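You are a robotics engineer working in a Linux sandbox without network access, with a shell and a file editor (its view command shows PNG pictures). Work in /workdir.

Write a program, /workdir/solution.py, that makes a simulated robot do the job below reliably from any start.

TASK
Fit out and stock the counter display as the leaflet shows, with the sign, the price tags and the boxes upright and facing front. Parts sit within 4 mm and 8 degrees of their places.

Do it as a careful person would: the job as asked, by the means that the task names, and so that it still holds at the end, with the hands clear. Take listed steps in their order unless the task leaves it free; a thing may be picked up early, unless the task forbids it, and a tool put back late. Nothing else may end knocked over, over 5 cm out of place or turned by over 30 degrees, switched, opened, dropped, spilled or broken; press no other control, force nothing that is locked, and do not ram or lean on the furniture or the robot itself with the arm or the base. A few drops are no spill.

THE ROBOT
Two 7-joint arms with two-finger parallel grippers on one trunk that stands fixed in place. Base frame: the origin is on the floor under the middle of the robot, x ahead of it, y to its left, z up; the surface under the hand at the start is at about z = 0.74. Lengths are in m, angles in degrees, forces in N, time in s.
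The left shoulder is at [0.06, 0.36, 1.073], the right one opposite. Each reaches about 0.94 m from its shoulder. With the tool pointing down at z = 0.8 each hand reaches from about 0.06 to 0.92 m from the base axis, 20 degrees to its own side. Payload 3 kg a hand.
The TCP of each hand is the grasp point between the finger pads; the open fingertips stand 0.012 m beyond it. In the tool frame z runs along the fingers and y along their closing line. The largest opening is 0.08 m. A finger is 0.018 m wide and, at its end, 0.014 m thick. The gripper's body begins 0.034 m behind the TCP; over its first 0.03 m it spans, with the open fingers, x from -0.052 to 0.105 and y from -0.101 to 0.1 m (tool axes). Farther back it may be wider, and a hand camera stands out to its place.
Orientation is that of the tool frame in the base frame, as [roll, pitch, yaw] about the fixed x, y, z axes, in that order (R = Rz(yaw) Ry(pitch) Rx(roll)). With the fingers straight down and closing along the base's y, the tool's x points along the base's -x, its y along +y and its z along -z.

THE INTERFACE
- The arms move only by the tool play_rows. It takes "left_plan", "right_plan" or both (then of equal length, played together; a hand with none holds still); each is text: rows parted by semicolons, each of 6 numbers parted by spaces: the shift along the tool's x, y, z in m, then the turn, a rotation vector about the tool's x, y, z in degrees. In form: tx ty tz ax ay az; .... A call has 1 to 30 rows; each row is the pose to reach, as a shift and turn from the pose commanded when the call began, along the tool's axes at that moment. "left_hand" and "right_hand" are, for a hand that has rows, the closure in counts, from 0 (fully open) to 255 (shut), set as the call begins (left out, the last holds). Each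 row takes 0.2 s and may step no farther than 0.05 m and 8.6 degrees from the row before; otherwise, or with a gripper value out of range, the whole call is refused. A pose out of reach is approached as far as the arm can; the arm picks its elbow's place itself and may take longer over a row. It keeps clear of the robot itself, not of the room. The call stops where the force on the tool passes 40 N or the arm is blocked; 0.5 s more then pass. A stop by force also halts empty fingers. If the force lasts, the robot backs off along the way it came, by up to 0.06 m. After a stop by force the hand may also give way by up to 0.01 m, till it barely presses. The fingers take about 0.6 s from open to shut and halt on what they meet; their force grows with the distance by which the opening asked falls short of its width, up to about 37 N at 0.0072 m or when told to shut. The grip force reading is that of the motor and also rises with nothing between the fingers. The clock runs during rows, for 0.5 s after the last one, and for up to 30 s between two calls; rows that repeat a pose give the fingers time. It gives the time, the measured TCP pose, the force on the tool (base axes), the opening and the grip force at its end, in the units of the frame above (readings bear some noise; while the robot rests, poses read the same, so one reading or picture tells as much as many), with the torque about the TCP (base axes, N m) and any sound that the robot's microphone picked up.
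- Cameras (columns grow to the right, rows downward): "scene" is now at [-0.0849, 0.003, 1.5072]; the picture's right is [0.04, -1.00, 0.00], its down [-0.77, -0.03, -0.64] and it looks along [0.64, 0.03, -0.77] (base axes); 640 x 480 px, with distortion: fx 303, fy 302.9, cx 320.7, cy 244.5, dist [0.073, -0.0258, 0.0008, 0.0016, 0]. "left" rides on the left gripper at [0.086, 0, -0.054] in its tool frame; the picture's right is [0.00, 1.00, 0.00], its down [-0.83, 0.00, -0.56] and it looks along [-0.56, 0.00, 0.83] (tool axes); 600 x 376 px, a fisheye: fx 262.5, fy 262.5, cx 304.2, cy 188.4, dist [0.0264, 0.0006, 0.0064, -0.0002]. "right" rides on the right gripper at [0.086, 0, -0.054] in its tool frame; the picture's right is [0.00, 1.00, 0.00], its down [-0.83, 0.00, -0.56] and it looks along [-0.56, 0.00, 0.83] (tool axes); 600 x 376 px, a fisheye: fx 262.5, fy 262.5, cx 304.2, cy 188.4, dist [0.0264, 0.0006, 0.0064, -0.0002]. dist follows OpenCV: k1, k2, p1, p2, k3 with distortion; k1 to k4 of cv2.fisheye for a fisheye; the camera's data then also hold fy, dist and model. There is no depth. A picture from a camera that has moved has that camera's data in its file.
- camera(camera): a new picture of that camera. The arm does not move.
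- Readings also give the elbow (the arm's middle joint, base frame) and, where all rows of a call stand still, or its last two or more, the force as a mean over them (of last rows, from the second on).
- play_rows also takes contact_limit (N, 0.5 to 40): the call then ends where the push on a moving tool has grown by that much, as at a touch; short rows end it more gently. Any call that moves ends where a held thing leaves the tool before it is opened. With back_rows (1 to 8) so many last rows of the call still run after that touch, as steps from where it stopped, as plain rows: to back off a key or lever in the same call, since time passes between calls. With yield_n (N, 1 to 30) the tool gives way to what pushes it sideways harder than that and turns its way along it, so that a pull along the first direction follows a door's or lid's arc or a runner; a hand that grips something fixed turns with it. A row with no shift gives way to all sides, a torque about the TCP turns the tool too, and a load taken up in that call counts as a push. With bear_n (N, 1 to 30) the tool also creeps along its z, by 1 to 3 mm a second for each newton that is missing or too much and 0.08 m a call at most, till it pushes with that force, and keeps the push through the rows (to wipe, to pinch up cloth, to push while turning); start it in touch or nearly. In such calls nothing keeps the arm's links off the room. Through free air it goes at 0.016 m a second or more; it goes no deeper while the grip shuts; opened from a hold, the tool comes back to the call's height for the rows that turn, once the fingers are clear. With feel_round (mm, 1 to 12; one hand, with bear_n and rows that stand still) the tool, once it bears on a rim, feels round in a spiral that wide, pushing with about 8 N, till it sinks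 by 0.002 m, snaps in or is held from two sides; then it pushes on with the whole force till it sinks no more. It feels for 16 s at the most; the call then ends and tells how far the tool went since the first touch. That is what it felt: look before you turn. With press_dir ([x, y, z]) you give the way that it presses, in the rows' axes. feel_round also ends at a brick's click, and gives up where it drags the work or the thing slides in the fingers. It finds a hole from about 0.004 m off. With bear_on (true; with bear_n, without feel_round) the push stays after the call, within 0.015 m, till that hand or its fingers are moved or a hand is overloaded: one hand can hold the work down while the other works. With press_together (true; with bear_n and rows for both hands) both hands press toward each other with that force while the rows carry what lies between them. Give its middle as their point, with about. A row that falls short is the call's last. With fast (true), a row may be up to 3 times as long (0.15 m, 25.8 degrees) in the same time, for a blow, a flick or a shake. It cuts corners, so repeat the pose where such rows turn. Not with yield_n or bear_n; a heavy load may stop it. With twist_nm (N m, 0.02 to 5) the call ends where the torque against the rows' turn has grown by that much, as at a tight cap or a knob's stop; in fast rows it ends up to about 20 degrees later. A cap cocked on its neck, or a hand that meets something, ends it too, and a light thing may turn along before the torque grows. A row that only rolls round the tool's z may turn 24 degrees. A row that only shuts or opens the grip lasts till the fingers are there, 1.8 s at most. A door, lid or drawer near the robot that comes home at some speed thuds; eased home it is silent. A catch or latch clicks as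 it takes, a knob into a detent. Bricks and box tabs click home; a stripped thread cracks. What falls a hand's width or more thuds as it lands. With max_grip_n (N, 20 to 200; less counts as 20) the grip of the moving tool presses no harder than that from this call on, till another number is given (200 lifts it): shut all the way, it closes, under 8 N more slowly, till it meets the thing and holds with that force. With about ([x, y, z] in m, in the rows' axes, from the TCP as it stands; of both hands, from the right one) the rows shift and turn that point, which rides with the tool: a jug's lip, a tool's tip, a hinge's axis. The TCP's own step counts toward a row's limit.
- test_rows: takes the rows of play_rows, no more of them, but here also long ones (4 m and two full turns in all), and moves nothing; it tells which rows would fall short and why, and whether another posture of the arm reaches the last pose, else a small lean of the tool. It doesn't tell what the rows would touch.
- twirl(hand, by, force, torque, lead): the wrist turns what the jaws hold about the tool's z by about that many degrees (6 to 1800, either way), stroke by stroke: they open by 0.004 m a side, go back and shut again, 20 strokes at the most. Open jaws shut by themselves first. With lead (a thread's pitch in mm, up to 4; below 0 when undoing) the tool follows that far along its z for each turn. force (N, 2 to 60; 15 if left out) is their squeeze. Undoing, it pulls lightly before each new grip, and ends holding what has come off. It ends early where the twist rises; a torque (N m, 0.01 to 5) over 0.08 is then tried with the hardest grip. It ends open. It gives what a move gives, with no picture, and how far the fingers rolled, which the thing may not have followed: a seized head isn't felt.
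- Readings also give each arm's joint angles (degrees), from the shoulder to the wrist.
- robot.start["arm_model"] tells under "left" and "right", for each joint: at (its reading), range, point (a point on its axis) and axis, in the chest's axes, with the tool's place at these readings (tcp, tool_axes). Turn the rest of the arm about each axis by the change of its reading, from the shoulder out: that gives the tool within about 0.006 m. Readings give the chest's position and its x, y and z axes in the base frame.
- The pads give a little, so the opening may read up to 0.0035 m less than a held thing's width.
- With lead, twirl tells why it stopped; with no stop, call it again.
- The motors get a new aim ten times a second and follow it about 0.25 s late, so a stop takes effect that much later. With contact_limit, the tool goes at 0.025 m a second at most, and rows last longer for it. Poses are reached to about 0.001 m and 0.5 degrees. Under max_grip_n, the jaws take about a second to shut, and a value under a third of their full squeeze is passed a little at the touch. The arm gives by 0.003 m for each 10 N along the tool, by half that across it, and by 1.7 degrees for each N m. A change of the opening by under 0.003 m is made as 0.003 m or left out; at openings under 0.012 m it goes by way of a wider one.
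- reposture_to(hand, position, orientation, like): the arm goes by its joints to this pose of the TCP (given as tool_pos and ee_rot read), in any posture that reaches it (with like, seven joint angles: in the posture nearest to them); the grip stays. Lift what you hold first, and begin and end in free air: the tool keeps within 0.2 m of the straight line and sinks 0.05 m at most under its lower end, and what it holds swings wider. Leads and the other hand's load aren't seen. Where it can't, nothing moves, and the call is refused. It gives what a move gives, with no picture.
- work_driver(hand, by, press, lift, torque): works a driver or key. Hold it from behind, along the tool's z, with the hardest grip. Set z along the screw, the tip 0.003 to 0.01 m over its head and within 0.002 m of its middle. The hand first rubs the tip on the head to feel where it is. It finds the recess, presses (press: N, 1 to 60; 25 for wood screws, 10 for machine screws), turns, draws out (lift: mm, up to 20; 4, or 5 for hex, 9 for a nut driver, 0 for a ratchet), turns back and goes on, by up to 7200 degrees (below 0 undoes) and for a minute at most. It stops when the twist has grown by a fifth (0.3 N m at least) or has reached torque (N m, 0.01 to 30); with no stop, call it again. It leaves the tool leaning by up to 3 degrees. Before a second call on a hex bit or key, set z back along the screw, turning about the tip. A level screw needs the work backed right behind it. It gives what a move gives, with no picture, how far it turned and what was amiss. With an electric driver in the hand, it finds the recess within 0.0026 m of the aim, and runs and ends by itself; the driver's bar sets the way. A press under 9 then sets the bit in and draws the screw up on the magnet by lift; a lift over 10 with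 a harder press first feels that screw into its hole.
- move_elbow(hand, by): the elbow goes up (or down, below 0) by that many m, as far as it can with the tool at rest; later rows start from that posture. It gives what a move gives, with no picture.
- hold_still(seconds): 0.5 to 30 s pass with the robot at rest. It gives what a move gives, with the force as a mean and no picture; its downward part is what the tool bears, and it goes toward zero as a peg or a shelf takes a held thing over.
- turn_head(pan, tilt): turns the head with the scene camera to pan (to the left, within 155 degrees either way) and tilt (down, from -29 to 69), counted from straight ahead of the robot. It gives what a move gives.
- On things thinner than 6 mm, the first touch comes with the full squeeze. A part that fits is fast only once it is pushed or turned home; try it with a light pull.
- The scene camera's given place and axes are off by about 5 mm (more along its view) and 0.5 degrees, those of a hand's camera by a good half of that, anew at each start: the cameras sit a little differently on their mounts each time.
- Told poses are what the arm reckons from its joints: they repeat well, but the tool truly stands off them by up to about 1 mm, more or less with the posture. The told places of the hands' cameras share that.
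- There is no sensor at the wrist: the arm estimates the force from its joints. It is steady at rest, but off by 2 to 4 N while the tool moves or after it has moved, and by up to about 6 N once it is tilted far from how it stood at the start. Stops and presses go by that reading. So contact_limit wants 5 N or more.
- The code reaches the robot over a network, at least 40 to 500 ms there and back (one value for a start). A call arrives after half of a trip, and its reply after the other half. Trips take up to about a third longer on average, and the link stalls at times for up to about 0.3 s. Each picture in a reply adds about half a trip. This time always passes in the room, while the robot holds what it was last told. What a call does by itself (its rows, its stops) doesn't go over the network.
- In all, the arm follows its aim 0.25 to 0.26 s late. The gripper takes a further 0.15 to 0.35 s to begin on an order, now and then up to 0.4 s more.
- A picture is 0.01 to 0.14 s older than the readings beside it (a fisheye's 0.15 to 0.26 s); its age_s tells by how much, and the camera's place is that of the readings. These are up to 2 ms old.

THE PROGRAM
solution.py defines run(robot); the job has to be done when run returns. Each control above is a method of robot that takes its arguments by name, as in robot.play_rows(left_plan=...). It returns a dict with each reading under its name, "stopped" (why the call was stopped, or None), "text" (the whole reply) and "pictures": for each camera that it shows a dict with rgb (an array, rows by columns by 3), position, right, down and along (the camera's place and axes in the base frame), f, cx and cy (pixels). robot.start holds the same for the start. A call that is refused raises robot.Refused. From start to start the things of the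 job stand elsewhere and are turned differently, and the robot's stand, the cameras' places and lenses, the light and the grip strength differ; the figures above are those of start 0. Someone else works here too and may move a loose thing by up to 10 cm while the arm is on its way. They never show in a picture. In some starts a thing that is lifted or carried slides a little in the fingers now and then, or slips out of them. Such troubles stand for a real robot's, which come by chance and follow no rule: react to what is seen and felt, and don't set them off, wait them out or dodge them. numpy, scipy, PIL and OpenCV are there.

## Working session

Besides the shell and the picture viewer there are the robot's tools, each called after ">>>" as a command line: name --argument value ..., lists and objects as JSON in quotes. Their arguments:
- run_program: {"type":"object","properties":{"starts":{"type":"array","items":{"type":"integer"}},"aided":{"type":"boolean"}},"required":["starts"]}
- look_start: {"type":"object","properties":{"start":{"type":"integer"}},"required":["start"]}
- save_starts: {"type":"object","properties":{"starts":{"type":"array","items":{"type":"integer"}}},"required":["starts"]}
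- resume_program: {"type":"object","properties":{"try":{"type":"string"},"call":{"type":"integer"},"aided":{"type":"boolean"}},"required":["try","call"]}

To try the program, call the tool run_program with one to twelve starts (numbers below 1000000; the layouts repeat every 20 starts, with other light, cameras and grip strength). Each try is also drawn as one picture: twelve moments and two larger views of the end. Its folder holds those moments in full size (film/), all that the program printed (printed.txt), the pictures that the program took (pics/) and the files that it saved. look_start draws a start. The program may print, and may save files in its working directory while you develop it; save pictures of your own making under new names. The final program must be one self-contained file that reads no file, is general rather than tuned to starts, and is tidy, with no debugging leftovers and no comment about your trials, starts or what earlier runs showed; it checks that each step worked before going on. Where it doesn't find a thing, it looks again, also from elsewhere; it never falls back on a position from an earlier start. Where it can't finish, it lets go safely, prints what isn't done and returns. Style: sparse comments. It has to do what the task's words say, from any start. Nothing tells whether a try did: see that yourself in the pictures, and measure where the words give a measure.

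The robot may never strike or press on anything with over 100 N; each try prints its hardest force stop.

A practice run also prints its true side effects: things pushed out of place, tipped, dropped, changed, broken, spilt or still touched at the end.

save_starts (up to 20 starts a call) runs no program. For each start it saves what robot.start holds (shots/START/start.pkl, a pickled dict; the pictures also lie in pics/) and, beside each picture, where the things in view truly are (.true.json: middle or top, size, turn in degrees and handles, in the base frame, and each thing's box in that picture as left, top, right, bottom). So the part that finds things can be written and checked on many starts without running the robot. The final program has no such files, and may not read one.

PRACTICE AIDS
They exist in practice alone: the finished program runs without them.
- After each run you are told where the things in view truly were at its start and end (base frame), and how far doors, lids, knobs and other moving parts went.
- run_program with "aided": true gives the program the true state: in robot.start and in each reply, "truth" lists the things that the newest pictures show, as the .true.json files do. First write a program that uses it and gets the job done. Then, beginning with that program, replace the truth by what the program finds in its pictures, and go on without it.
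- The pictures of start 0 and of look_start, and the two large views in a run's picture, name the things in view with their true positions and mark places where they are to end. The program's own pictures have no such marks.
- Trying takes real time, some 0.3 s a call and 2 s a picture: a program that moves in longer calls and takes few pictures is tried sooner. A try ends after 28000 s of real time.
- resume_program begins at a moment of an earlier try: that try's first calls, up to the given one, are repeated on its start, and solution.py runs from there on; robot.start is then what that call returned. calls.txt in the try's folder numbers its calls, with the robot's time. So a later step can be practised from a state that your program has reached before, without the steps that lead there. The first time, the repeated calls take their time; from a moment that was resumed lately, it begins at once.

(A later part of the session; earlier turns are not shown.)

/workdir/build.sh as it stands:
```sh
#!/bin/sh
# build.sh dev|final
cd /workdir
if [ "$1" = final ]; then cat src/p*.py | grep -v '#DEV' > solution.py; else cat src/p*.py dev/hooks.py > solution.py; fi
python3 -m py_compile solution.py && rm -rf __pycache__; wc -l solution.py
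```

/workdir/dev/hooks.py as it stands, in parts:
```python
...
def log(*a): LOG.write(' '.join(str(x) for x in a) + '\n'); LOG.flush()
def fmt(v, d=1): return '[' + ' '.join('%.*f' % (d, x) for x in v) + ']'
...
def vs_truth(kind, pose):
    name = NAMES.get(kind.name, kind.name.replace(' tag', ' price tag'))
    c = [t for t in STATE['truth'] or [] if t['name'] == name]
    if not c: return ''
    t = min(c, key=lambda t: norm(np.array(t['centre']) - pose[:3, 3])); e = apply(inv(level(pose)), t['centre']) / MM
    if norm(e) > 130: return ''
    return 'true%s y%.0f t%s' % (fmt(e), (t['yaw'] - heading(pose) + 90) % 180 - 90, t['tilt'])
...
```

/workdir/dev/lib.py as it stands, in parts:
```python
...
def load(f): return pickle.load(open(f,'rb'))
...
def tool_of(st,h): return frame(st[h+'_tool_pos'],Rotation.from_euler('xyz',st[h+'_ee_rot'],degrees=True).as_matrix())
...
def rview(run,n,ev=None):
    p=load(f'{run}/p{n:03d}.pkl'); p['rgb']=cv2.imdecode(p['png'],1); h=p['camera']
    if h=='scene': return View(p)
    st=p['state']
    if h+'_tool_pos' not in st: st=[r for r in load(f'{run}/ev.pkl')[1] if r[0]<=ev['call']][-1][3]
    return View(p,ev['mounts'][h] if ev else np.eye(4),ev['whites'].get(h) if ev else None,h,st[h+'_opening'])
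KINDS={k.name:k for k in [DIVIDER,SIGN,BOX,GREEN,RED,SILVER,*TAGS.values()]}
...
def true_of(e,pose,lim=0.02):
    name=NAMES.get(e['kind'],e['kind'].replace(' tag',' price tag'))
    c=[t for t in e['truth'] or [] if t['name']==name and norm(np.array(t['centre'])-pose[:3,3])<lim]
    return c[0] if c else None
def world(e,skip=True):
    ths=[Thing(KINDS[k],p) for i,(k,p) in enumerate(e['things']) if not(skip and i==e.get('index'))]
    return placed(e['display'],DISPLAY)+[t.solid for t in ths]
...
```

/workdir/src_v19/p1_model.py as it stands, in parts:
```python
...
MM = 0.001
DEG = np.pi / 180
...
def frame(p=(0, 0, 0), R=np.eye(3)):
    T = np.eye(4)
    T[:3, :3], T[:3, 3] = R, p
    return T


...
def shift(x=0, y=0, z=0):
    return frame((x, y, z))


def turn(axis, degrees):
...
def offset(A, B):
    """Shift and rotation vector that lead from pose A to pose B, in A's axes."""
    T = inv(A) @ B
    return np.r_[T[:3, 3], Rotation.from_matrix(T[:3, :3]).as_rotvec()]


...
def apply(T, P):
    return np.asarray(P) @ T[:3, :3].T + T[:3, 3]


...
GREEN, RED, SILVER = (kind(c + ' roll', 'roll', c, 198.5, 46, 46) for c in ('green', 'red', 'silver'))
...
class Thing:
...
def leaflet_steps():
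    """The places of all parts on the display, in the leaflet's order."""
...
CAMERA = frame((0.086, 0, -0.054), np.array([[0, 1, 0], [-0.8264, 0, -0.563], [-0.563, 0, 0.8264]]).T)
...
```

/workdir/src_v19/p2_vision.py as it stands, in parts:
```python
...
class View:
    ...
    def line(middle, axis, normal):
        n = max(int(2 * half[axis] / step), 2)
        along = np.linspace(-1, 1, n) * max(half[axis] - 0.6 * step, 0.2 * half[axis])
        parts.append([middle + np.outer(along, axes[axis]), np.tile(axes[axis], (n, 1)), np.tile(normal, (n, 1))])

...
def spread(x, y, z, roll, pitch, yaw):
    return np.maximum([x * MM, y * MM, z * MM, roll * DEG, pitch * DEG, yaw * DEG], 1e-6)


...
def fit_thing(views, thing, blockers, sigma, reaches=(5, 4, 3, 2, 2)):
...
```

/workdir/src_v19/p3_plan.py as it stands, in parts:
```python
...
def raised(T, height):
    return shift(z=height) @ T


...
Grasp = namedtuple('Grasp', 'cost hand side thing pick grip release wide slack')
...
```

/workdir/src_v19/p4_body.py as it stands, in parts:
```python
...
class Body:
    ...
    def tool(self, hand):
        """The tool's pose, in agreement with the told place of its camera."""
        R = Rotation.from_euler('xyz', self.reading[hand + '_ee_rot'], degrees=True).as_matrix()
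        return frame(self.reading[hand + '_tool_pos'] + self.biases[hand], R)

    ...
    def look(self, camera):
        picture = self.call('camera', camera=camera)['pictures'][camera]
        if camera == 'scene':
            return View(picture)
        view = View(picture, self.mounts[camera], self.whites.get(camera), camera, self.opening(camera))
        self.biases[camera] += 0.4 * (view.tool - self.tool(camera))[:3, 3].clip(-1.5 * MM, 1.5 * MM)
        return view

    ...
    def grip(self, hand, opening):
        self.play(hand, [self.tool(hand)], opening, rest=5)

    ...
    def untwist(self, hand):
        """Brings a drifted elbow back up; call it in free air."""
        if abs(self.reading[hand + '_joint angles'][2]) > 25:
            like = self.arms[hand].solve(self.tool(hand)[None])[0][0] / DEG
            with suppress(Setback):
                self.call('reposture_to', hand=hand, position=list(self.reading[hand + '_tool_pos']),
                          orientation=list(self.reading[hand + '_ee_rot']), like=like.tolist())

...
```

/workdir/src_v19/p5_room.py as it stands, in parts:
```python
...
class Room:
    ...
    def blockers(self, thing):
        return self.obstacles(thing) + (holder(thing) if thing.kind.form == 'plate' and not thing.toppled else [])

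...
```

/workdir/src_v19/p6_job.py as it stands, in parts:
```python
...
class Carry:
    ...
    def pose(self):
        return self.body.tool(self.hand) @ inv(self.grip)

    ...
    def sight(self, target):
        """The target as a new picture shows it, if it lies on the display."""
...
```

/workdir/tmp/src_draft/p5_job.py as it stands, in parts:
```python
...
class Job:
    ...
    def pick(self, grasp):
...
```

View /workdir/tmp/a.png

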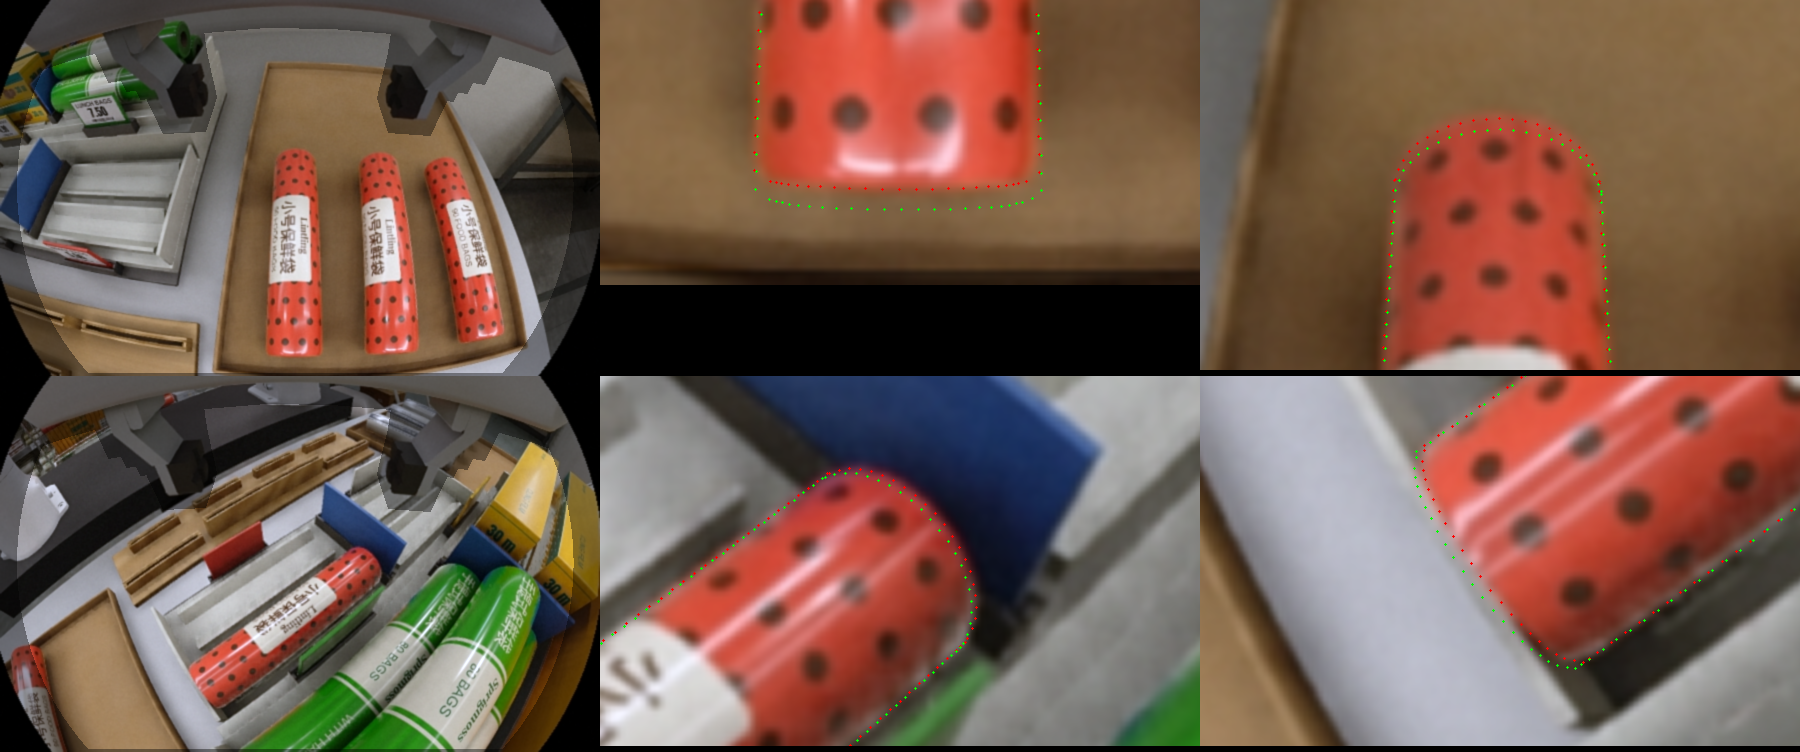

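```bash
cd /workdir && cat > tmp/t61.py <<'EOF'
exec(open('/workdir/dev/lib.py').read())
import collections
rows=[]
for run in sorted(glob.glob('runs/037_*')+glob.glob('runs/029_*')+glob.glob('runs/024_*')):
    E,R=load(run+'/ev.pkl'); RR={r[0]:r for r in R}
    for e in E:
        if e['what'] in ('pre','post') and e['fit'][1]>0.7:
            f=e['fit'][0]; t=true_of(e,f,0.008)
            if not t: continue
            prev=RR.get(e['call']-1)
            if prev is None: continue
            p=load(f"{run}/p{e['pic']:03d}.pkl"); h=p['camera']
            u,_,v=np.linalg.svd(np.array([p['right'],p['down'],p['along']],float).T); tool=frame(p['position'],u@v)@inv(CAMERA)
            err=(f[:3,3]-t['centre'])@tool[:3,:3]/MM
            q=prev[3].get(h+'_joint angles') or [0]*7
            rd=tool_of(prev[3],h) if h+'_tool_pos' in prev[3] else tool
            d=offset(rd,tool)/np.array([MM]*3+[DEG]*3)
            rows.append((run[-12:],e['what'],e['kind'],h,prev[1],err,q,d,p.get('age_s'),e['pic']))
pickle.dump(rows,open('tmp/rows61.pkl','wb'))
for prev in ('play_rows','reposture_to'):
  for form in ('plate','box','roll'):
    e=np.array([r[5] for r in rows if r[4]==prev and KINDS[r[2]].form==form]); d=np.array([r[7] for r in rows if r[4]==prev and KINDS[r[2]].form==form])
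    print(prev,form,len(e),e.mean(0),e.std(0),'d',d.mean(0),d.std(0))
for r in rows:
    if r[0].endswith('117') and r[3]=='left': print(r[9],r[1],r[2],r[4],r[5],np.round(r[6]),r[7],r[8])
EOF
python3 tmp/t61.py
```

```text
play_rows plate 419 [-0.54 -0.07  0.21] [0.89 0.87 0.51] d [ 0.32  0.03 -0.23 -0.    0.05  0.  ] [0.6  0.55 0.52 0.05 0.06 0.06]
play_rows box 309 [-0.34  0.21 -0.01] [0.7  0.69 0.23] d [ 0.22 -0.01 -0.62 -0.01  0.04  0.01] [0.4  0.38 0.19 0.05 0.06 0.06]
play_rows roll 202 [-0.4  -0.01  0.22] [0.8  0.76 0.26] d [ 0.27  0.03 -0.45 -0.01  0.05  0.01] [0.48 0.45 0.41 0.06 0.06 0.05]
reposture_to plate 89 [-0.51  0.04  0.12] [0.89 0.85 0.16] d [ 0.29  0.04 -0.04  0.01  0.07 -0.01] [0.72 0.68 0.61 0.05 0.05 0.06]
reposture_to box 7 [-0.51 -0.35 -0.11] [0.61 0.22 0.09] d [ 0.17  0.   -0.47  0.01 -0.01  0.01] [0.37 0.39 0.23 0.09 0.05 0.06]
reposture_to roll 36 [-0.65 -0.15  0.26] [0.92 0.62 0.12] d [ 0.25 -0.09 -0.58  0.    0.05 -0.  ] [0.37 0.43 0.23 0.07 0.06 0.05]
31 pre divider play_rows [-0.16 -0.48  0.08] [ 23.  -6.   1. 152.   0.  35. -66.] [ 0.77 -0.19 -0.36 -0.09  0.09 -0.01] 0.214
36 post divider play_rows [-1.81  0.99  0.36] [ 26.  22.  16. 111.  -8.  48.  43.] [ 0.5   0.04 -0.37 -0.1  -0.01 -0.02] 0.211
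37 pre sign play_rows [0.83 0.64 0.13] [ 33. -21.  23. 148.  10.  52. -42.] [ 1.02 -0.42 -0.36 -0.08  0.12  0.04] 0.189
42 post sign play_rows [ 0.46 -0.1   1.11] [ 19.  25.  13.  82.  -6.  74. -60.] [ 0.6  -0.47 -0.34 -0.06  0.11 -0.07] 0.194
43 pre yellow tag play_rows [0.37 0.27 0.09] [ 40.  25.  20. 113. -12.  44. -23.] [ 0.51 -0.34 -0.25 -0.03  0.13 -0.02] 0.207
48 post yellow tag play_rows [-0.08 -0.03  0.13] [ 16.   5.  11. 130.  -1.  44. -65.] [ 0.54 -0.12 -0.65 -0.03  0.07  0.01] 0.206
56 pre white tag reposture_to [0.55 1.27 0.1 ] [ 54.   1.  11. 147.  -0.  32. -24.] [ 0.87 -0.4  -0.72 -0.06  0.06 -0.03] 0.205
61 post white tag play_rows [ 1.1   0.22 -0.64] [ 34.  -7.   2. 157.   0.  30. -57.] [ 0.42 -0.1  -0.55 -0.05  0.07 -0.05] 0.221
62 pre red tag play_rows [0.42 0.34 0.1 ] [ 32. -10.  -1. 161.   0.  30. -60.] [ 0.67 -0.34 -0.14 -0.07  0.07 -0.03] 0.216
67 post red tag play_rows [-0.77  1.34 -0.67] [ 39.  16.  17. 126.  -8.  39. -31.] [ 0.35 -0.56 -0.25 -0.08  0.13 -0.07] 0.214
68 pre box play_rows [-0.29  1.17 -0.28] [  4.  21. -15. 117.   8.  44. -14.] [ 0.71  0.4  -0.89 -0.11  0.    0.03] 0.192
73 post box play_rows [ 0.61  0.78 -0.  ] [ 17.  11.   6. 116.  -2.  53. -69.] [ 0.45 -0.11 -0.59 -0.06  0.07 -0.  ] 0.216
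74 pre box play_rows [-0.89  1.03 -0.23] [  2.  22. -18. 114.   9.  45. -19.] [ 0.79  0.46 -0.57 -0.04  0.05  0.04] 0.199
79 post box play_rows [0.77 0.24 0.07] [ 20.   2.   5. 128.  -0.  50. -67.] [ 0.52 -0.41 -0.23  0.    0.15 -0.04] 0.208
80 post box play_rows [ 0.38  0.27 -0.01] [ 19.  12.   4. 116.  -1.  53. -69.] [ 0.43 -0.24 -0.2  -0.08  0.1  -0.03] 0.221
81 post box play_rows [0.82 0.38 0.19] [ 18.  11.   5. 116.  -1.  53. -69.] [ 0.51 -0.47 -0.22 -0.05  0.15 -0.04] 0.213
82 pre box play_rows [-0.8   1.04 -0.29] [ 10.  20. -14. 117.   7.  43.  -4.] [ 0.35  0.18 -0.6  -0.02 -0.03  0.05] 0.198
87 post box play_rows [1.   0.78 0.06] [ 20.   8.   3. 113.  -0.  59. -69.] [ 0.65 -0.19 -0.72 -0.03  0.08  0.03] 0.215
88 pre box play_rows [-0.67  1.22 -0.12] [  9.  21. -18. 117.   9.  44. -10.] [ 0.5   0.11 -0.45 -0.09  0.03 -0.03] 0.2
93 post box play_rows [0.54 0.34 0.12] [ 36.  -1. -11. 125.   0.  56. -68.] [ 0.51 -0.4  -0.22 -0.02  0.12 -0.04] 0.202
112 pre red roll reposture_to [-3.18  0.33  0.11] [58. 52.  1. 58. -1. 70. 57.] [ 0.68 -0.03 -0.49 -0.03 -0.06  0.02] 0.197
117 post red roll play_rows [-1.31 -1.22  0.15] [  40.   25.    3.  101.   -2.   53. -179.] [-0.18  0.18 -0.34  0.05  0.04 -0.02] 0.207
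130 pre silver roll reposture_to [-0.96 -0.93  0.39] [  -2.   -3.   -8.  143.   -3.   55. -187.] [-0.17  0.02 -0.49  0.07  0.14  0.01] 0.189
136 post silver roll play_rows [0.93 0.77 0.19] [ 12.  -1.  14. 139.   1.  42. -67.] [ 0.36 -0.25 -0.28  0.    0.08  0.02] 0.206
143 pre silver roll play_rows [-0.56  0.19  0.11] [-17. -14.  -9. 157.  -3.  37. -19.] [ 0.28  0.22 -0.69 -0.09 -0.03 -0.04] 0.219
145 pre silver roll play_rows [-0.23  0.31  0.03] [-16. -14. -11. 157.  -4.  37. -18.] [ 0.6   0.33 -0.65 -0.08  0.03 -0.02] 0.201
150 post silver roll play_rows [ 1.01  0.44 -0.66] [ 14.  -0.  11. 132.   0.  48. -68.] [ 0.35 -0.49 -0.18 -0.07  0.08 -0.01] 0.204
151 post box play_rows [ 1.04  0.57 -0.  ] [ 13.   9.  10. 113.  -2.  59. -68.] [ 0.63 -0.3  -0.49 -0.03  0.07  0.01] 0.192
152 post box play_rows [ 0.41  0.25 -0.  ] [ 14.  -1.  11. 125.   0.  56. -68.] [ 0.32 -0.3  -0.44 -0.02  0.14 -0.03] 0.195
```

```bash
cd /workdir && cat > tmp/t62.py <<'EOF'
exec(open('/workdir/dev/lib.py').read())
rows=load('tmp/rows61.pkl')
for lo,hi in ((30,60),(60,80),(80,100),(100,120),(120,140),(140,170)):
    for form in (('plate',),('box','roll')):
        e=np.array([r[5] for r in rows if lo<=r[6][3]<hi and KINDS[r[2]].form in form])
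        if len(e): print(lo,hi,form,len(e),e.mean(0),e.std(0))
for r in sorted([r for r in rows if KINDS[r[2]].form!='plate'],key=lambda r:-norm(r[5][:2]))[:25]: print(r[0],r[9],r[1],r[2],r[3],r[4],r[5],np.round(r[6]))
EOF
python3 tmp/t62.py;  grep -n -A14 '^red roll, back' runs/037_start123/log.txt | cut -c1-170; head -12 runs/037_start117/log.txt | cut -c1-400
```

```text
30 60 ('plate',) 9 [-0.67  0.38  0.85] [0.71 0.84 0.41]
30 60 ('box', 'roll') 2 [-2.31  0.03  0.42] [0.87 0.3  0.31]
60 80 ('plate',) 57 [-0.45 -0.09  0.5 ] [1.   1.06 0.63]
60 80 ('box', 'roll') 15 [-0.51  0.04  0.38] [1.16 0.76 0.16]
80 100 ('plate',) 73 [-0.52 -0.23  0.58] [0.82 1.   0.48]
80 100 ('box', 'roll') 84 [-0.37  0.17  0.02] [0.75 0.79 0.27]
100 120 ('plate',) 64 [-0.59 -0.01  0.23] [1.01 0.81 0.26]
100 120 ('box', 'roll') 201 [-0.37  0.11 -0.02] [0.67 0.7  0.25]
120 140 ('plate',) 99 [-0.64 -0.06  0.07] [0.91 0.92 0.44]
120 140 ('box', 'roll') 135 [-0.27  0.21  0.11] [0.75 0.7  0.28]
140 170 ('plate',) 206 [-0.48  0.01 -0.01] [0.83 0.72 0.27]
140 170 ('box', 'roll') 117 [-0.5  -0.07  0.24] [0.77 0.69 0.11]
037_start123 106 pre red roll left reposture_to [-3.47 -0.58  0.52] [56. 51.  0. 65. -0. 64. 59.]
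037_start117 112 pre red roll left reposture_to [-3.18  0.33  0.11] [58. 52.  1. 58. -1. 70. 57.]
029_start102 104 post red roll right play_rows [-1.52  2.42  0.34] [ 22.  27.  20. 101. -11.  54. -42.]
037_start128 110 pre red roll right play_rows [-2.77 -0.48  0.25] [   4.  -15.   20.  156.    9.   38. -163.]
037_start118 141 post silver roll left play_rows [-1.47 -2.25 -0.79] [ -8.  -7.  18. 139.   3.  47. -84.]
/024_start86 131 pre silver roll left play_rows [-2.59  0.43  0.22] [ -2. -19. -16. 161.  -8.  37. -11.]
037_start113 114 post red roll right play_rows [-0.65 -2.4   0.25] [ 29.  13.   0. 120.  -0.  47. -65.]
/024_start93 120 post silver roll right play_rows [-2.29  0.89  0.44] [  50.   36.    2.   85.   -1.   59. -171.]
029_start110 103 pre red roll left play_rows [-1.87  1.46  0.7 ] [ 53.  54.  17.  60. -31.  64.  78.]
/024_start86 130 post red roll right play_rows [-2.23 -0.6  -0.63] [ 24.  13.  18. 114.  -5.  53. -46.]
/024_start93 101 pre red roll right play_rows [-1.72  1.47  0.36] [  -8.  -14.   14.  157.    6.   37. -184.]
/024_start98 127 post silver roll left play_rows [-1.91 -1.2   0.35] [  8.  -8.   4. 147.   1.  41. -82.]
/024_start86 74 post box left play_rows [-0.1   2.25 -0.11] [ 16.   1.  -4. 122.  -0.  56. -79.]
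029_start110 108 post red roll left play_rows [-2.03  0.98  0.2 ] [ 24.  30.  20.  95. -12.  57.  86.]
/024_start89 115 pre silver roll left play_rows [-2.23  0.17  0.32] [-32. -11.  21. 153.   6.  37. -14.]
/024_start98 139 post silver roll left play_rows [-1.94 -0.93  0.45] [  8.  -7.   2. 139.   1.  47. -82.]
/024_start86 57 pre box left play_rows [-2.03  0.41 -0.36] [ -1.  25. -19. 111.  11.  46. -30.]
037_start123 146 post box left play_rows [-1.86  0.82 -0.08] [ 16.  18.  -0.  99.   0.  63. -74.]
029_start100 61 post box left play_rows [-1.03  1.69  0.05] [35. 23.  1. 98. -0. 58. 37.]
/024_start86 119 pre silver roll left play_rows [-1.91  0.45  0.25] [-15. -12. -15. 154.  -4.  37. -30.]
037_start118 102 pre red roll left reposture_to [ 0.62 -1.83  0.24] [ 52.  28.   1. 101.  -0.  52.  51.]
/024_start98 78 post box left play_rows [-1.88  0.32  0.17] [ -0.   2.  10. 121.  -0.  57. -82.]
/024_start86 125 pre red roll right play_rows [-0.   -1.9   0.46] [  12.  -12.   11.  155.    4.   37. -158.]
/024_start92 59 pre box left play_rows [ 0.31  1.87 -0.31] [ -8.  37. -19.  91.  14.  54. -30.]
/024_start86 124 post silver roll left play_rows [-1.5  -1.14  0.28] [  0. -10.  14. 148.   3.  41.  76.]
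216:red roll, back: l c6.0 s66 cam+1 ln-7 rl31 rel[-5 10] t=989
217-   #522 reposture_to right [-45.9, -35.0, 0.7, 140.2, 0.2, 74.8, -45.4]
218-   #525 reposture_to left [55.6, 50.8, 0.5, 64.7, -0.2, 64.3, 58.7]
219-  pre p106 #526 sup0.78 [1.5 -0.7 -0.3 -0.0 0.4 -0.0] e0.55 true[-3.5 0.6 0.5] y-0 t75
220-  near p107 #532 sup0.82 [-2.1 0.2 -0.1 -0.0 -0.0 -0.0] e0.93 true[-1.4 0.4 0.6] y-0 t75
221-  gripped p108 #538 op41.8 F[-0.1 -1.0 -1.8] true[-3.4 0.7 0.5] y-0 t74 d[0.0 0.0 -0.0 0.0 0.0 0.0]
222-  slide p109 #540 m0.93 [0.0 0.0 0.0]
223-  watch p109 #540 op41.8 F[-0.6 -1.3 -2.6] true[-3.8 0.7 0.4] y-0 t74 d[0.0 0.0 -0.0 0.0 0.0 0.0]
224-  slide p110 #544 m0.82 [0.0 0.0 0.0]
225-  watch p110 #544 op41.8 F[1.1 -1.3 -3.2] true[-3.1 0.9 1.0] y-0 t46 d[0.0 0.0 -0.0 0.0 0.0 0.0]
226-  sight p110 #544 sup0.65/632 [-0.5 -0.8 0.0 0.0]
227-  down p110 #548 short0.8 F[-0.2 -0.6 -4.0]  q[28 50 17 90 -68 40 -177]
228-  post p111 #555 sup0.76 [3.0 -2.3 0.1 -0.0 0.3 0.1] e0.69 true[-0.8 -0.3 0.3] y-0 t60
229-   #558 reposture_to left [-45.9, -35.0, 1.0, 140.2, 0.4, 74.7, -45.2]
230-   #561 reposture_to right [28.4, 25.6, 0.9, 100.4, -0.6, 53.5, -112.4]
   #15 reposture_to right [50.5, 5.3, 1.3, 112.2, -16.4, 58.9, 79.9]
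  calibrated p7 #20 0.78 [589.7 27.7 739.7] -92.7 ([0.59, 0.028, 0.797], -93.0)
   #32 reposture_to left [51.7, -20.7, 2.0, 149.6, 1.3, 50.8, 52.8]
  survey p12 #33 20 red[-4.3 88.3 0.2] y4 ; red; red[-1.3 -0.0 0.2] y0 ; gre; gre; gre; sil[-1.5 -0.1 0.2] y-0 ; sil[-1.9 -0.1 0.2] y-0 ; sil[-1.6 0.3 0.2] y-0 ; box[-0.1 -0.8 -0.3] y0; box[-0.0 -1.0 -0.3] y-0; box[-0.6 -0.8 -0.3] y-0; box[-0.3 -0.9 -0.3] y0; sig[-0.1 -1.9 0.0] y0; div[0.4 -1.1 0.0] y1; div[-0.9 -2.4 0.0] y-0; yel[0.2 -2.6 0.0] y-0; gre[-0.3 -2.2 0.0] y1; whi[0.1 -1.6 0.0] y-0; re
upper divider: r c1.3 s-3 cam+1 ln-0 rl0 rel[0 0] t=72
   #35 reposture_to left [-46.0, -34.9, 0.8, 140.2, 0.3, 74.5, -45.7]
  pre p13 #37 sup1.00 [-1.2 -1.8 -0.1 -0.0 -0.1 -0.2] e1.00 true[0.3 -0.6 0.1] y-0 t0
  near p14 #43 sup1.00 [0.3 -0.4 -0.0 -0.0 -0.0 -0.2] e1.00 true[0.0 -0.2 0.1] y0 t0
  gripped p15 #49 op3.4 F[0.2 0.3 -1.6] true[0.2 0.4 0.1] y-0 t0 d[0.0 -0.0 0.0 0.0 -0.0 0.0]
  watch p16 #52 op3.4 F[-1.3 0.9 1.2] true[0.8 1.4 0.2] y-0 t1 d[-0.2 0.2 0.0 -0.0 0.0 0.2]
  sight p16 #52 sup0.56/801 [0.3 0.1 1.9 0.1]
  down p16 #57 short0.7 F[0.9 -0.7 -0.1]  q[31 40 2 86 -1 54 -144]
```

```bash
cd /workdir && cat > tmp/t63.py <<'EOF'
exec(open('/workdir/dev/lib.py').read())
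rows=[]
for run in sorted(glob.glob('runs/037_*')+glob.glob('runs/029_*')+glob.glob('runs/024_*')):
    E,R=load(run+'/ev.pkl')
    TTs=[e['truth'] for e in E if e['truth']]
    D=E[-1]['display'].copy(); td=[t for TT in TTs for t in TT if t['name']=='counter display']
    D[:2,3]=td[-1]['centre'][:2]
    places={p.name:p for p in leaflet_steps()}
    for i,e in enumerate(E):
        if e['what']=='grasp': g=e
        if e['what']=='gripped' and KINDS[e['kind']].form!='plate':
            k=KINDS[e['kind']]; near=E[i-1]
            nxt=[]
            for x in E[i+1:]:
                if x['what']=='grasp': break
                nxt.append(x)
            post=[x for x in nxt if x['what']=='post']; sight=[x for x in nxt if x['what']=='sight']
            if not post or len(sight)!=1: continue
            v=rview(run,e['pic'],e); th=Thing(k,v.tool@inv(e['grip']))
            th=Thing(k,e['pose'])
            bl=world(e)
            f=fit_thing([v],th,bl,spread(3,1,0.3,0,0.2,0.5),(12,8,5,3,2))
            seat=D@places[g['place']].pose
            s=np.sign(post[0]['pose'][:3,0]@seat[:3,0])
            # sign of the thing's x (as picked) in the display after placing
            grasp=Grasp(*g['grasp']); T=grasp.release@grasp.grip@inv(grasp.pick); s=np.sign(T[:3,0]@seat[:3,0])
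            t=true_of(post[0],seat,0.012)
            tr=apply(inv(seat),t['centre'])[0]/MM*s if t else np.nan
            tp=true_of(e,e['pose'],0.008); te=apply(inv(e['pose']),tp['centre'])[0]/MM if tp else np.nan
            cam=np.sign(grasp.pick[0,0])
            sl=[x for x in nxt if x['what']=='watch']; slid=norm(offset(e['grip'],sl[-1]['grip'])[:3])/MM
            rows.append(dict(run=run[-12:],place=g['place'],kind=k.name,near=offset(e['pose'],near['fit'][0])[0]/MM*cam,nends=near['fit'][3],held=offset(e['pose'],f.pose)[0]/MM*cam,hsup=f.support,hends=f.ends,te=te*cam,final=tr*cam,post=apply(inv(post[0]['display']@places[g['place']].pose),post[0]['fit'][0][:3,3])[0]/MM*s*cam,along=grasp.pick[0,3]/MM*cam,slid=slid,pic=e['pic'],sight=(inv(seat)@sight[0]['fit'][0]@inv(sight[0]['display'])@seat)[0,3]/MM*s*cam))
pickle.dump(rows,open('tmp/rows63.pkl','wb'))
EOF
time python3 tmp/t63.py; cat > tmp/t64.py <<'EOF'
import pickle,numpy as np
np.set_printoptions(precision=2,suppress=True,linewidth=170)
rows=pickle.load(open('/workdir/tmp/rows63.pkl','rb'))
for k in ('box','red roll','silver roll','green roll'):
    r=[x for x in rows if x['kind']==k and x['slid']<0.5]
    print(k,len(r))
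    for key in ('te','near','held','final','post','sight','hsup','hends','nends'):
        a=np.array([x[key] for x in r]); ok=~np.isnan(a)
        f=np.array([x['final'] for x in r]); p=np.array([x['post'] for x in r]); te=np.array([x['te'] for x in r])
        c=lambda u,w: np.corrcoef(u[~np.isnan(u+w)],w[~np.isnan(u+w)])[0,1] if (~np.isnan(u+w)).sum()>3 else np.nan
        if ok.any(): print('  %-6s n%3d mean %.2f sd %.2f  corr final %.2f post %.2f te %.2f'%(key,ok.sum(),a[ok].mean(),a[ok].std(),c(a,f),c(a,p),c(a,te)))
EOF
python3 tmp/t64.py
```

```text
box 128
  te     n128 mean 0.37 sd 0.66  corr final 0.08 post 0.12 te 1.00
  near   n128 mean -0.17 sd 0.85  corr final 0.17 post 0.18 te 0.18
  held   n128 mean -0.80 sd 1.07  corr final 0.05 post 0.19 te 0.21
  final  n128 mean 0.12 sd 1.05  corr final 1.00 post 0.69 te 0.08
  post   n128 mean 0.04 sd 0.64  corr final 0.69 post 1.00 te 0.12
  sight  n128 mean -1.14 sd 0.56  corr final -0.47 post -0.10 te 0.04
  hsup   n128 mean 0.91 sd 0.11  corr final 0.09 post -0.04 te 0.06
  hends  n128 mean 0.91 sd 0.11  corr final 0.08 post -0.11 te 0.05
  nends  n128 mean 0.85 sd 0.13  corr final 0.10 post 0.10 te 0.15
red roll 92
  te     n 31 mean 0.56 sd 1.19  corr final 0.50 post 0.55 te 1.00
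  near   n 92 mean -0.66 sd 1.26  corr final 0.18 post 0.22 te 0.24
  held   n 92 mean -0.17 sd 0.74  corr final 0.43 post 0.14 te 0.41
  final  n 31 mean 0.48 sd 1.21  corr final 1.00 post 0.57 te 0.50
  post   n 92 mean 0.13 sd 0.91  corr final 0.57 post 1.00 te 0.55
  sight  n 92 mean -0.64 sd 0.83  corr final 0.05 post 0.24 te 0.16
  hsup   n 92 mean 0.36 sd 0.15  corr final 0.02 post 0.20 te 0.24
  hends  n 92 mean 0.45 sd 0.09  corr final 0.21 post 0.24 te 0.25
  nends  n 92 mean 0.81 sd 0.19  corr final 0.07 post 0.19 te 0.10
silver roll 90
  te     n 90 mean 0.49 sd 0.78  corr final 0.26 post 0.21 te 1.00
  near   n 90 mean -0.66 sd 0.95  corr final 0.04 post 0.06 te 0.07
  held   n 90 mean -0.33 sd 0.54  corr final 0.32 post 0.06 te 0.50
  final  n 90 mean 0.58 sd 1.13  corr final 1.00 post 0.71 te 0.26
  post   n 90 mean 0.25 sd 0.80  corr final 0.71 post 1.00 te 0.21
  sight  n 90 mean -0.83 sd 0.75  corr final -0.54 post -0.09 te -0.09
  hsup   n 90 mean 0.78 sd 0.10  corr final -0.06 post -0.02 te 0.14
  hends  n 90 mean 0.77 sd 0.15  corr final 0.10 post 0.14 te 0.20
  nends  n 90 mean 0.79 sd 0.26  corr final 0.01 post -0.01 te 0.12
green roll 89
  near   n 89 mean -0.38 sd 0.32  corr final nan post 0.15 te nan
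  held   n 89 mean -0.96 sd 1.43  corr final nan post 0.31 te nan
  post   n 89 mean -0.57 sd 0.76  corr final nan post 1.00 te nan
  sight  n 89 mean -0.68 sd 0.71  corr final nan post -0.05 te nan
  hsup   n 89 mean 0.65 sd 0.21  corr final nan post -0.08 te nan
  hends  n 89 mean 0.65 sd 0.19  corr final nan post -0.13 te nan
  nends  n 89 mean 0.92 sd 0.06  corr final nan post -0.14 te nan
real	0m28.967s
user	0m27.798s
sys	0m0.757s
```

>>> save_starts --starts '[117,120,123]'

```text
shots/117: start.pkl, pics/000_scene.true.json, pics/000_right.true.json, pics/000_left.true.json
shots/120: start.pkl, pics/000_scene.true.json, pics/000_right.true.json, pics/000_left.true.json
shots/123: start.pkl, pics/000_scene.true.json, pics/000_right.true.json, pics/000_left.true.json
```

```bash
cd /workdir && python3 - <<'EOF'
exec(open('/workdir/dev/lib.py').read())
E,R=load('runs/037_start117/ev.pkl')
for r in R:
    if 536<=r[0]<=541: print(r[0],r[1],{k:(v if not isinstance(v,str) else v[-60:]) for k,v in r[2].items()},r[3]['t'],r[3].get('left_joint angles'))
EOF
cat > tmp/x3.py <<'EOF'
def test(job, s, spy):
    body, room = job.body, job.room
    hand = 'left'; tool = body.tool(hand)
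    thing = min((t for t in room.things if t.kind == RED), key=lambda t: norm((t.pose - tool)[:3, 3] + apply(frame(R=tool[:3, :3]), [-0.01, 0, 0])))
    def measure(tag):
        v = body.look(hand)
        out = []
        for t in room.things:
            if t.kind == RED:
                f = fit_thing([v], t, room.blockers(t), spread(4, 4, 0.5, 0, 0.5, 3)); out.append('%.2f %s %s' % (f.support, fmt(f.pose[:3, 3] / MM), vs_truth(RED, f.pose)))
        log(tag, 't%.2f' % body.reading['t'], fmt(body.reading[hand + '_joint angles'], 0), fmt(v.tool[:3, 3] / MM), out)
    measure('before')
    body.untwist(hand)
    for k in range(3): measure('after%d' % k)
    body.line(hand, raised(tool, 0.03)); body.line(hand, tool); measure('down')
    body.line(hand, shift(0.03) @ tool); body.line(hand, tool); measure('back')
    body.line(hand, shift(-0.05) @ tool); measure('-x')
    body.line(hand, shift(0, -0.05) @ tool); measure('-y')
    body.line(hand, tool @ turn('z', -30)); measure('rot')
    body.line(hand, tool @ turn('y', 12)); measure('pitch')
    body.line(hand, tool @ turn('y', -12)); measure('pitch-')
EOF
python3 dev/resume.py tmp/x3.py 037_start117:538
```

```text
536 play_rows {'right_plan': '7.49950; 0.54520 0.31589 -0.09705 -0.14931 -0.31565 87.49950'} 1016.3 [-45.3, -35.5, 0.3, 140.6, 0.3, 74.7, -45.3]
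537 play_rows {'left_plan': '0 1.12802; -0.36549 -0.47729 0.05892 0.10364 0.24977 1.18944'} 1020.3 [-9.7, 23.1, 35.2, 88.6, -13.8, 72.8, 26.5]
538 play_rows {'left_plan': '9 1.02047; 0.21335 -0.45054 0.15703 0.09911 -0.10089 1.02047'} 1024.1 [41.9, 56.8, 31.4, 56.6, -27.1, 72.9, 67.1]
539 reposture_to {'hand': 'left', 'position': [0.4622, -0.3055, 0.9376], 'orientation': [180.0, -0.1, 178.1], 'like': [58.86836919559633, 52.311787324106724, 0.0, 58.02348905823796, 0.08420280566299194, 69.71335824284489, 56.944157585672606]} 1025.8 [58.5, 52.5, 0.6, 57.6, -0.6, 69.9, 57.3]
541 play_rows {'left_hand': 25, 'left_plan': '00 0.00000; 0.00000 0.00000 0.00000 0.00000 -0.00000 0.00000'} 1028.1 [58.5, 52.6, 0.7, 57.7, -0.7, 69.8, 57.3]
1817 solution.py
```

>>> resume_program --try "037_start117" --call 538 --aided true

```text
start 117: the program ran to its end; ended at 1038 s after 14 calls; force stops 0; side effects: none; picture: runs/039_start117/film.png
truly, at the start (base frame, m): counter display middle [0.59, 0.028, 0.797], turned -93.0 degrees; white price tag middle [0.311, -0.03, 0.779], turned -90.0 degrees; red price tag middle [0.312, 0.19, 0.779], turned -90.0 degrees; yellow price tag middle [0.31, -0.14, 0.779], turned -90.0 degrees; green price tag middle [0.311, 0.08, 0.779], turned -90.0 degrees; shelf divider middle [0.37, 0.2, 0.784], turned -90.0 degrees; shelf divider middle [0.368, -0.15, 0.784], turned -90.0 degrees; header sign middle [0.369, 0.025, 0.825], turned -90.0 degrees; mini cling film roll middle [0.422, 0.351, 0.767], turned 5.0 degrees; mini cling film roll middle [0.417, 0.439, 0.767], turned 1.0 degrees; mini cling film roll middle [0.412, 0.527, 0.767], turned 4.0 degrees; mini cling film box middle [0.648, 0.343, 0.766],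 turned 4.0 degrees; mini cling film box middle [0.643, 0.418, 0.766], turned 2.0 degrees; mini cling film box middle [0.639, 0.493, 0.766], turned 4.0 degrees; mini cling film box middle [0.635, 0.568, 0.766], turned 2.0 degrees; snack bag roll middle [0.463, -0.305, 0.767], turned 178.0 degrees
truly, at the end (base frame, m): counter display middle [0.59, 0.028, 0.797], turned -93.0 degrees; white price tag middle [0.449, 0.147, 0.777], turned -93.0 degrees; red price tag middle [0.438, -0.077, 0.777], turned -93.0 degrees; yellow price tag middle [0.597, 0.141, 0.838], turned -93.0 degrees; green price tag middle [0.586, -0.084, 0.838], turned -93.0 degrees; shelf divider middle [0.517, 0.031, 0.798], turned -3.0 degrees; shelf divider middle [0.665, 0.024, 0.859], turned 177.0 degrees; header sign middle [0.737, 0.02, 0.9], turned -93.0 degrees; mini cling film roll middle [0.422, 0.351, 0.767], turned 5.0 degrees; mini cling film roll middle [0.417, 0.439, 0.767], turned 1.0 degrees; mini cling film roll middle [0.412, 0.527, 0.767], turned 4.0 degrees; mini cling film box middle [0.64, 0.138, 0.892], turned -92.0 degrees; mini cling film box middle [0.639, 0.137, 0.847], turned -93.0 degrees; mini cling film box middle [0.701, 0.134, 0.892], turned -93.0 degrees; snack bag roll middle [0.463, -0.305, 0.767], turned 178.0 degrees; snack bag roll middle [0.456, -0.393, 0.767], turned 174.0 degrees
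Traceback (most recent call last):
  File "solution.py", line 1860, in run
    try: spy = Spy(robot); job, s = restore(spy); test(job, s, spy)
                                                  ~~~~^^^^^^^^^^^^^
  File "solution.py", line 1854, in test
    body.line(hand, shift(0, -0.05) @ tool); measure('-y')
    ~~~~~~~~~^^^^^^^^^^^^^^^^^^^^^^^^^^^^^^
  File "solution.py", line 1072, in line
    self.follow(hand, [self.tool(hand), *poses], stride)
    ~~~~~~~~~~~^^^^^^^^^^^^^^^^^^^^^^^^^^^^^^^^^^^^^^^^^
  File "solution.py", line 1069, in follow
    raise Setback(stopped)
<run_path>.Setback: the left arm fell short
```

```bash
cd /workdir && cut -c1-260 runs/039_start117/log.txt | head -14
```

```text
before t1024.10 [42 57 31 57 -27 73 67] [462.1 -305.5 938.2] ['0.94 [458.4 -392.3 766.8] true[-4.5 87.3 0.2] y4 t75', '0.87 [452.3 -480.6 766.9] ', '0.87 [464.5 -304.4 766.9] true[-1.5 -0.7 0.1] y0 t75']
   #2 reposture_to left [58.5, 52.5, 0.5, 57.7, -0.2, 69.7, 57.2]
after0 t1026.10 [58 52 0 58 -0 70 57] [462.3 -305.5 938.2] ['0.96 [458.7 -392.1 766.8] true[-4.8 87.0 0.2] y4 t75', '0.87 [452.6 -480.2 766.9] ', '0.89 [464.7 -304.2 766.8] true[-1.7 -0.8 0.2] y-0 t75']
after1 t1026.10 [58 52 0 58 -0 70 57] [462.3 -305.6 938.1] ['0.95 [458.4 -392.3 766.8] true[-4.5 87.3 0.2] y4 t75', '0.87 [452.3 -480.5 766.9] ', '0.90 [464.5 -304.4 766.9] true[-1.5 -0.7 0.1] y0 t75']
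after2 t1026.10 [58 52 0 58 -0 70 57] [462.3 -305.6 938.0] ['0.95 [458.3 -392.3 766.8] true[-4.4 87.3 0.2] y4 t75', '0.87 [452.2 -480.5 766.9] ', '0.90 [464.4 -304.4 766.9] true[-1.4 -0.7 0.1] y0 t75']
down t1030.00 [58 53 1 57 -0 70 57] [462.7 -305.5 937.8] ['0.97 [458.3 -392.2 766.8] true[-4.4 87.2 0.2] y4 t75', '0.87 [452.2 -480.4 766.9] ', '0.89 [464.4 -304.3 766.9] true[-1.4 -0.8 0.1] y0 t75']
back t1033.30 [58 52 1 58 -1 70 57] [462.0 -305.0 937.3] ['0.95 [458.2 -392.4 766.8] true[-4.4 87.4 0.2] y4 t75', '0.85 [452.1 -480.5 766.9] ', '0.88 [464.3 -304.5 766.8] true[-1.3 -0.5 0.2] y0 t75']
-x t1035.50 [61 46 1 69 -1 65 61] [412.8 -305.6 937.6] ['0.92 [458.2 -392.2 766.7] true[-4.3 87.2 0.3] y4 t75', '0.86 [453.1 -480.3 766.7] ', '0.87 [464.2 -304.4 766.7] true[-1.1 -0.7 0.3] y-0 t75']
Traceback (most recent call last):
  File "solution.py", line 1860, in run
    try: spy = Spy(robot); job, s = restore(spy); test(job, s, spy)
                                                  ~~~~^^^^^^^^^^^^^
  File "solution.py", line 1854, in test
    body.line(hand, shift(0, -0.05) @ tool); measure('-y')
```

```bash
cd /workdir && python3 - <<'EOF'
exec(open('/workdir/dev/lib.py').read())
a=load('runs/037_start117/p112.pkl')
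ia=cv2.imdecode(a['png'],0).astype(np.float32)
print({k:v for k,v in a.items() if k not in('png','state')})
for n in (1,2,3,4):
    b=load('runs/039_start117/p%03d.pkl'%n); ib=cv2.imdecode(b['png'],0).astype(np.float32)
    print(b['position'],b['along'],b.get('age_s'),b['state'].get('t'),cv2.phaseCorrelate(ia[20:230,100:500],ib[20:230,100:500]))
E,R=load('runs/039_start117/ev.pkl')
for r in R[:2]: print(r[0],r[1],r[3]['t'],r[3]['text'][:600])
E,R=load('runs/037_start117/ev.pkl')
for r in R:
    if r[0]==539: print(r[0],r[1],r[3]['t'],r[3]['text'][:600])
EOF
sed -n 536,543p runs/037_start117/calls.txt | cut -c1-150; cat runs/039_start117/calls.txt | cut -c1-150 | tail -16
```

```text
{'position': array([ 0.38, -0.3 ,  0.99]), 'right': array([0.03, 1.  , 0.  ]), 'down': array([ 0.83, -0.03,  0.56]), 'along': array([ 0.56, -0.02, -0.83]), 'f': 262.5, 'cx': 304.2, 'cy': 188.4, 'fy': 262.5, 'dist': array([ 0.03,  0.  ,  0.01, -0.  ]), 'model': 'fisheye', 'age_s': 0.197, 'camera': 'left'}
[ 0.38 -0.3   0.99] [ 0.56 -0.02 -0.83] 0.207 1024.1 ((0.47080295657494275, -0.8591643187349973), 0.9425149218241373)
[ 0.38 -0.3   0.99] [ 0.56 -0.02 -0.83] 0.196 1026.1 ((1.2775964158738304, -1.0112256326751918), 0.9110557531427455)
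[ 0.38 -0.3   0.99] [ 0.56 -0.02 -0.83] 0.205 1026.1 ((1.1760586128004604, -1.1719156191581277), 0.9041198668656526)
[ 0.38 -0.3   0.99] [ 0.56 -0.02 -0.83] 0.214 1026.1 ((1.1519777675869136, -1.1884516662881026), 0.9026878950330947)
2 reposture_to 1026.1 t: 1026.1
left_tool_pos: [0.4631, -0.3057, 0.9373]
left_ee_rot: [-179.8, -0.1, 178.3]
left_ft_force: [0.6, -2.5, 1.2]
left_torque: [0.49, 0.06, -0.24]
left_opening: 0.0796
left_grasp_force: 0.1
left_joint angles: [58.5, 52.5, 0.5, 57.7, -0.2, 69.7, 57.2]
left_elbow: [0.2171, 0.103, 1.2002]
right_tool_pos: [0.3187, -0.6178, 1.1479]
right_ee_rot: [179.9, 0.0, 180.0]
right_ft_force: [1.7, -0.4, -1.8]
right_torque: [0.15, 0.25, -0.17]
right_opening: 0.08
right_grasp_force: 0.1
right_joint angles: [-33.5, -35.7, -9.3, 140.7, -5.6, 74.8, -39.7]
right_elbow: [-0.0461, -0.306, 1.3771]
chest position: 
6 play_rows 1028.2 t: 1028.2
left_tool_pos: [0.4624, -0.3055, 0.967]
left_ee_rot: [179.7, -0.1, 177.8]
left_ft_force: [-0.5, -1.3, 0.7]
left_mean force: [-0.57, -1.15, 0.59]
left_torque: [0.35, -0.02, -0.07]
left_opening: 0.0796
left_grasp_force: 0.1
left_joint angles: [58.5, 51.8, 0.6, 54.6, -0.6, 73.9, 56.9]
left_elbow: [0.215, 0.104, 1.204]
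right_tool_pos: [0.3186, -0.6178, 1.1479]
right_ee_rot: [179.9, 0.0, 180.0]
right_ft_force: [1.7, -0.3, -1.8]
right_mean force: [1.69, -0.2, -1.67]
right_torque: [0.12, 0.26, -0.18]
right_opening: 0.08
right_grasp_force: 0.0
right_joint angles: [-33.5, -35.7, -9.3, 140.7, 
539 reposture_to 1025.8 t: 1025.8
left_tool_pos: [0.4629, -0.3054, 0.9384]
left_ee_rot: [179.9, 0.0, 178.2]
left_ft_force: [0.9, -0.3, 0.9]
left_torque: [0.3, -0.02, -0.18]
left_opening: 0.0796
left_grasp_force: 0.0
left_joint angles: [58.5, 52.5, 0.6, 57.6, -0.6, 69.9, 57.3]
left_elbow: [0.217, 0.1028, 1.1999]
right_tool_pos: [0.3186, -0.6175, 1.1481]
right_ee_rot: [179.9, 0.0, -180.0]
right_ft_force: [1.8, 0.1, -0.9]
right_torque: [-0.12, 0.23, 0.08]
right_opening: 0.08
right_grasp_force: 0.1
right_joint angles: [-33.5, -35.7, -9.3, 140.7, -5.6, 74.8, -39.7]
right_elbow: [-0.046, -0.306, 1.377]
chest position: [0.0
536 1016.3 s play_rows
537 1020.3 s play_rows
538 1024.1 s play_rows
539 1025.8 s reposture_to
540 1025.8 s camera
541 1028.1 s play_rows
542 1030.3 s play_rows
543 1031.4 s play_rows
537 1020.3 s play_rows
538 1024.1 s play_rows
539 1024.2 s camera
540 1026.1 s reposture_to
541 1026.1 s camera
542 1026.3 s camera
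543 1026.5 s camera
544 1028.2 s play_rows
545 1030.0 s play_rows
546 1030.1 s camera
547 1031.8 s play_rows
548 1033.3 s play_rows
549 1033.4 s camera
550 1035.5 s play_rows
551 1035.6 s camera
552 1037.7 s play_rows
```

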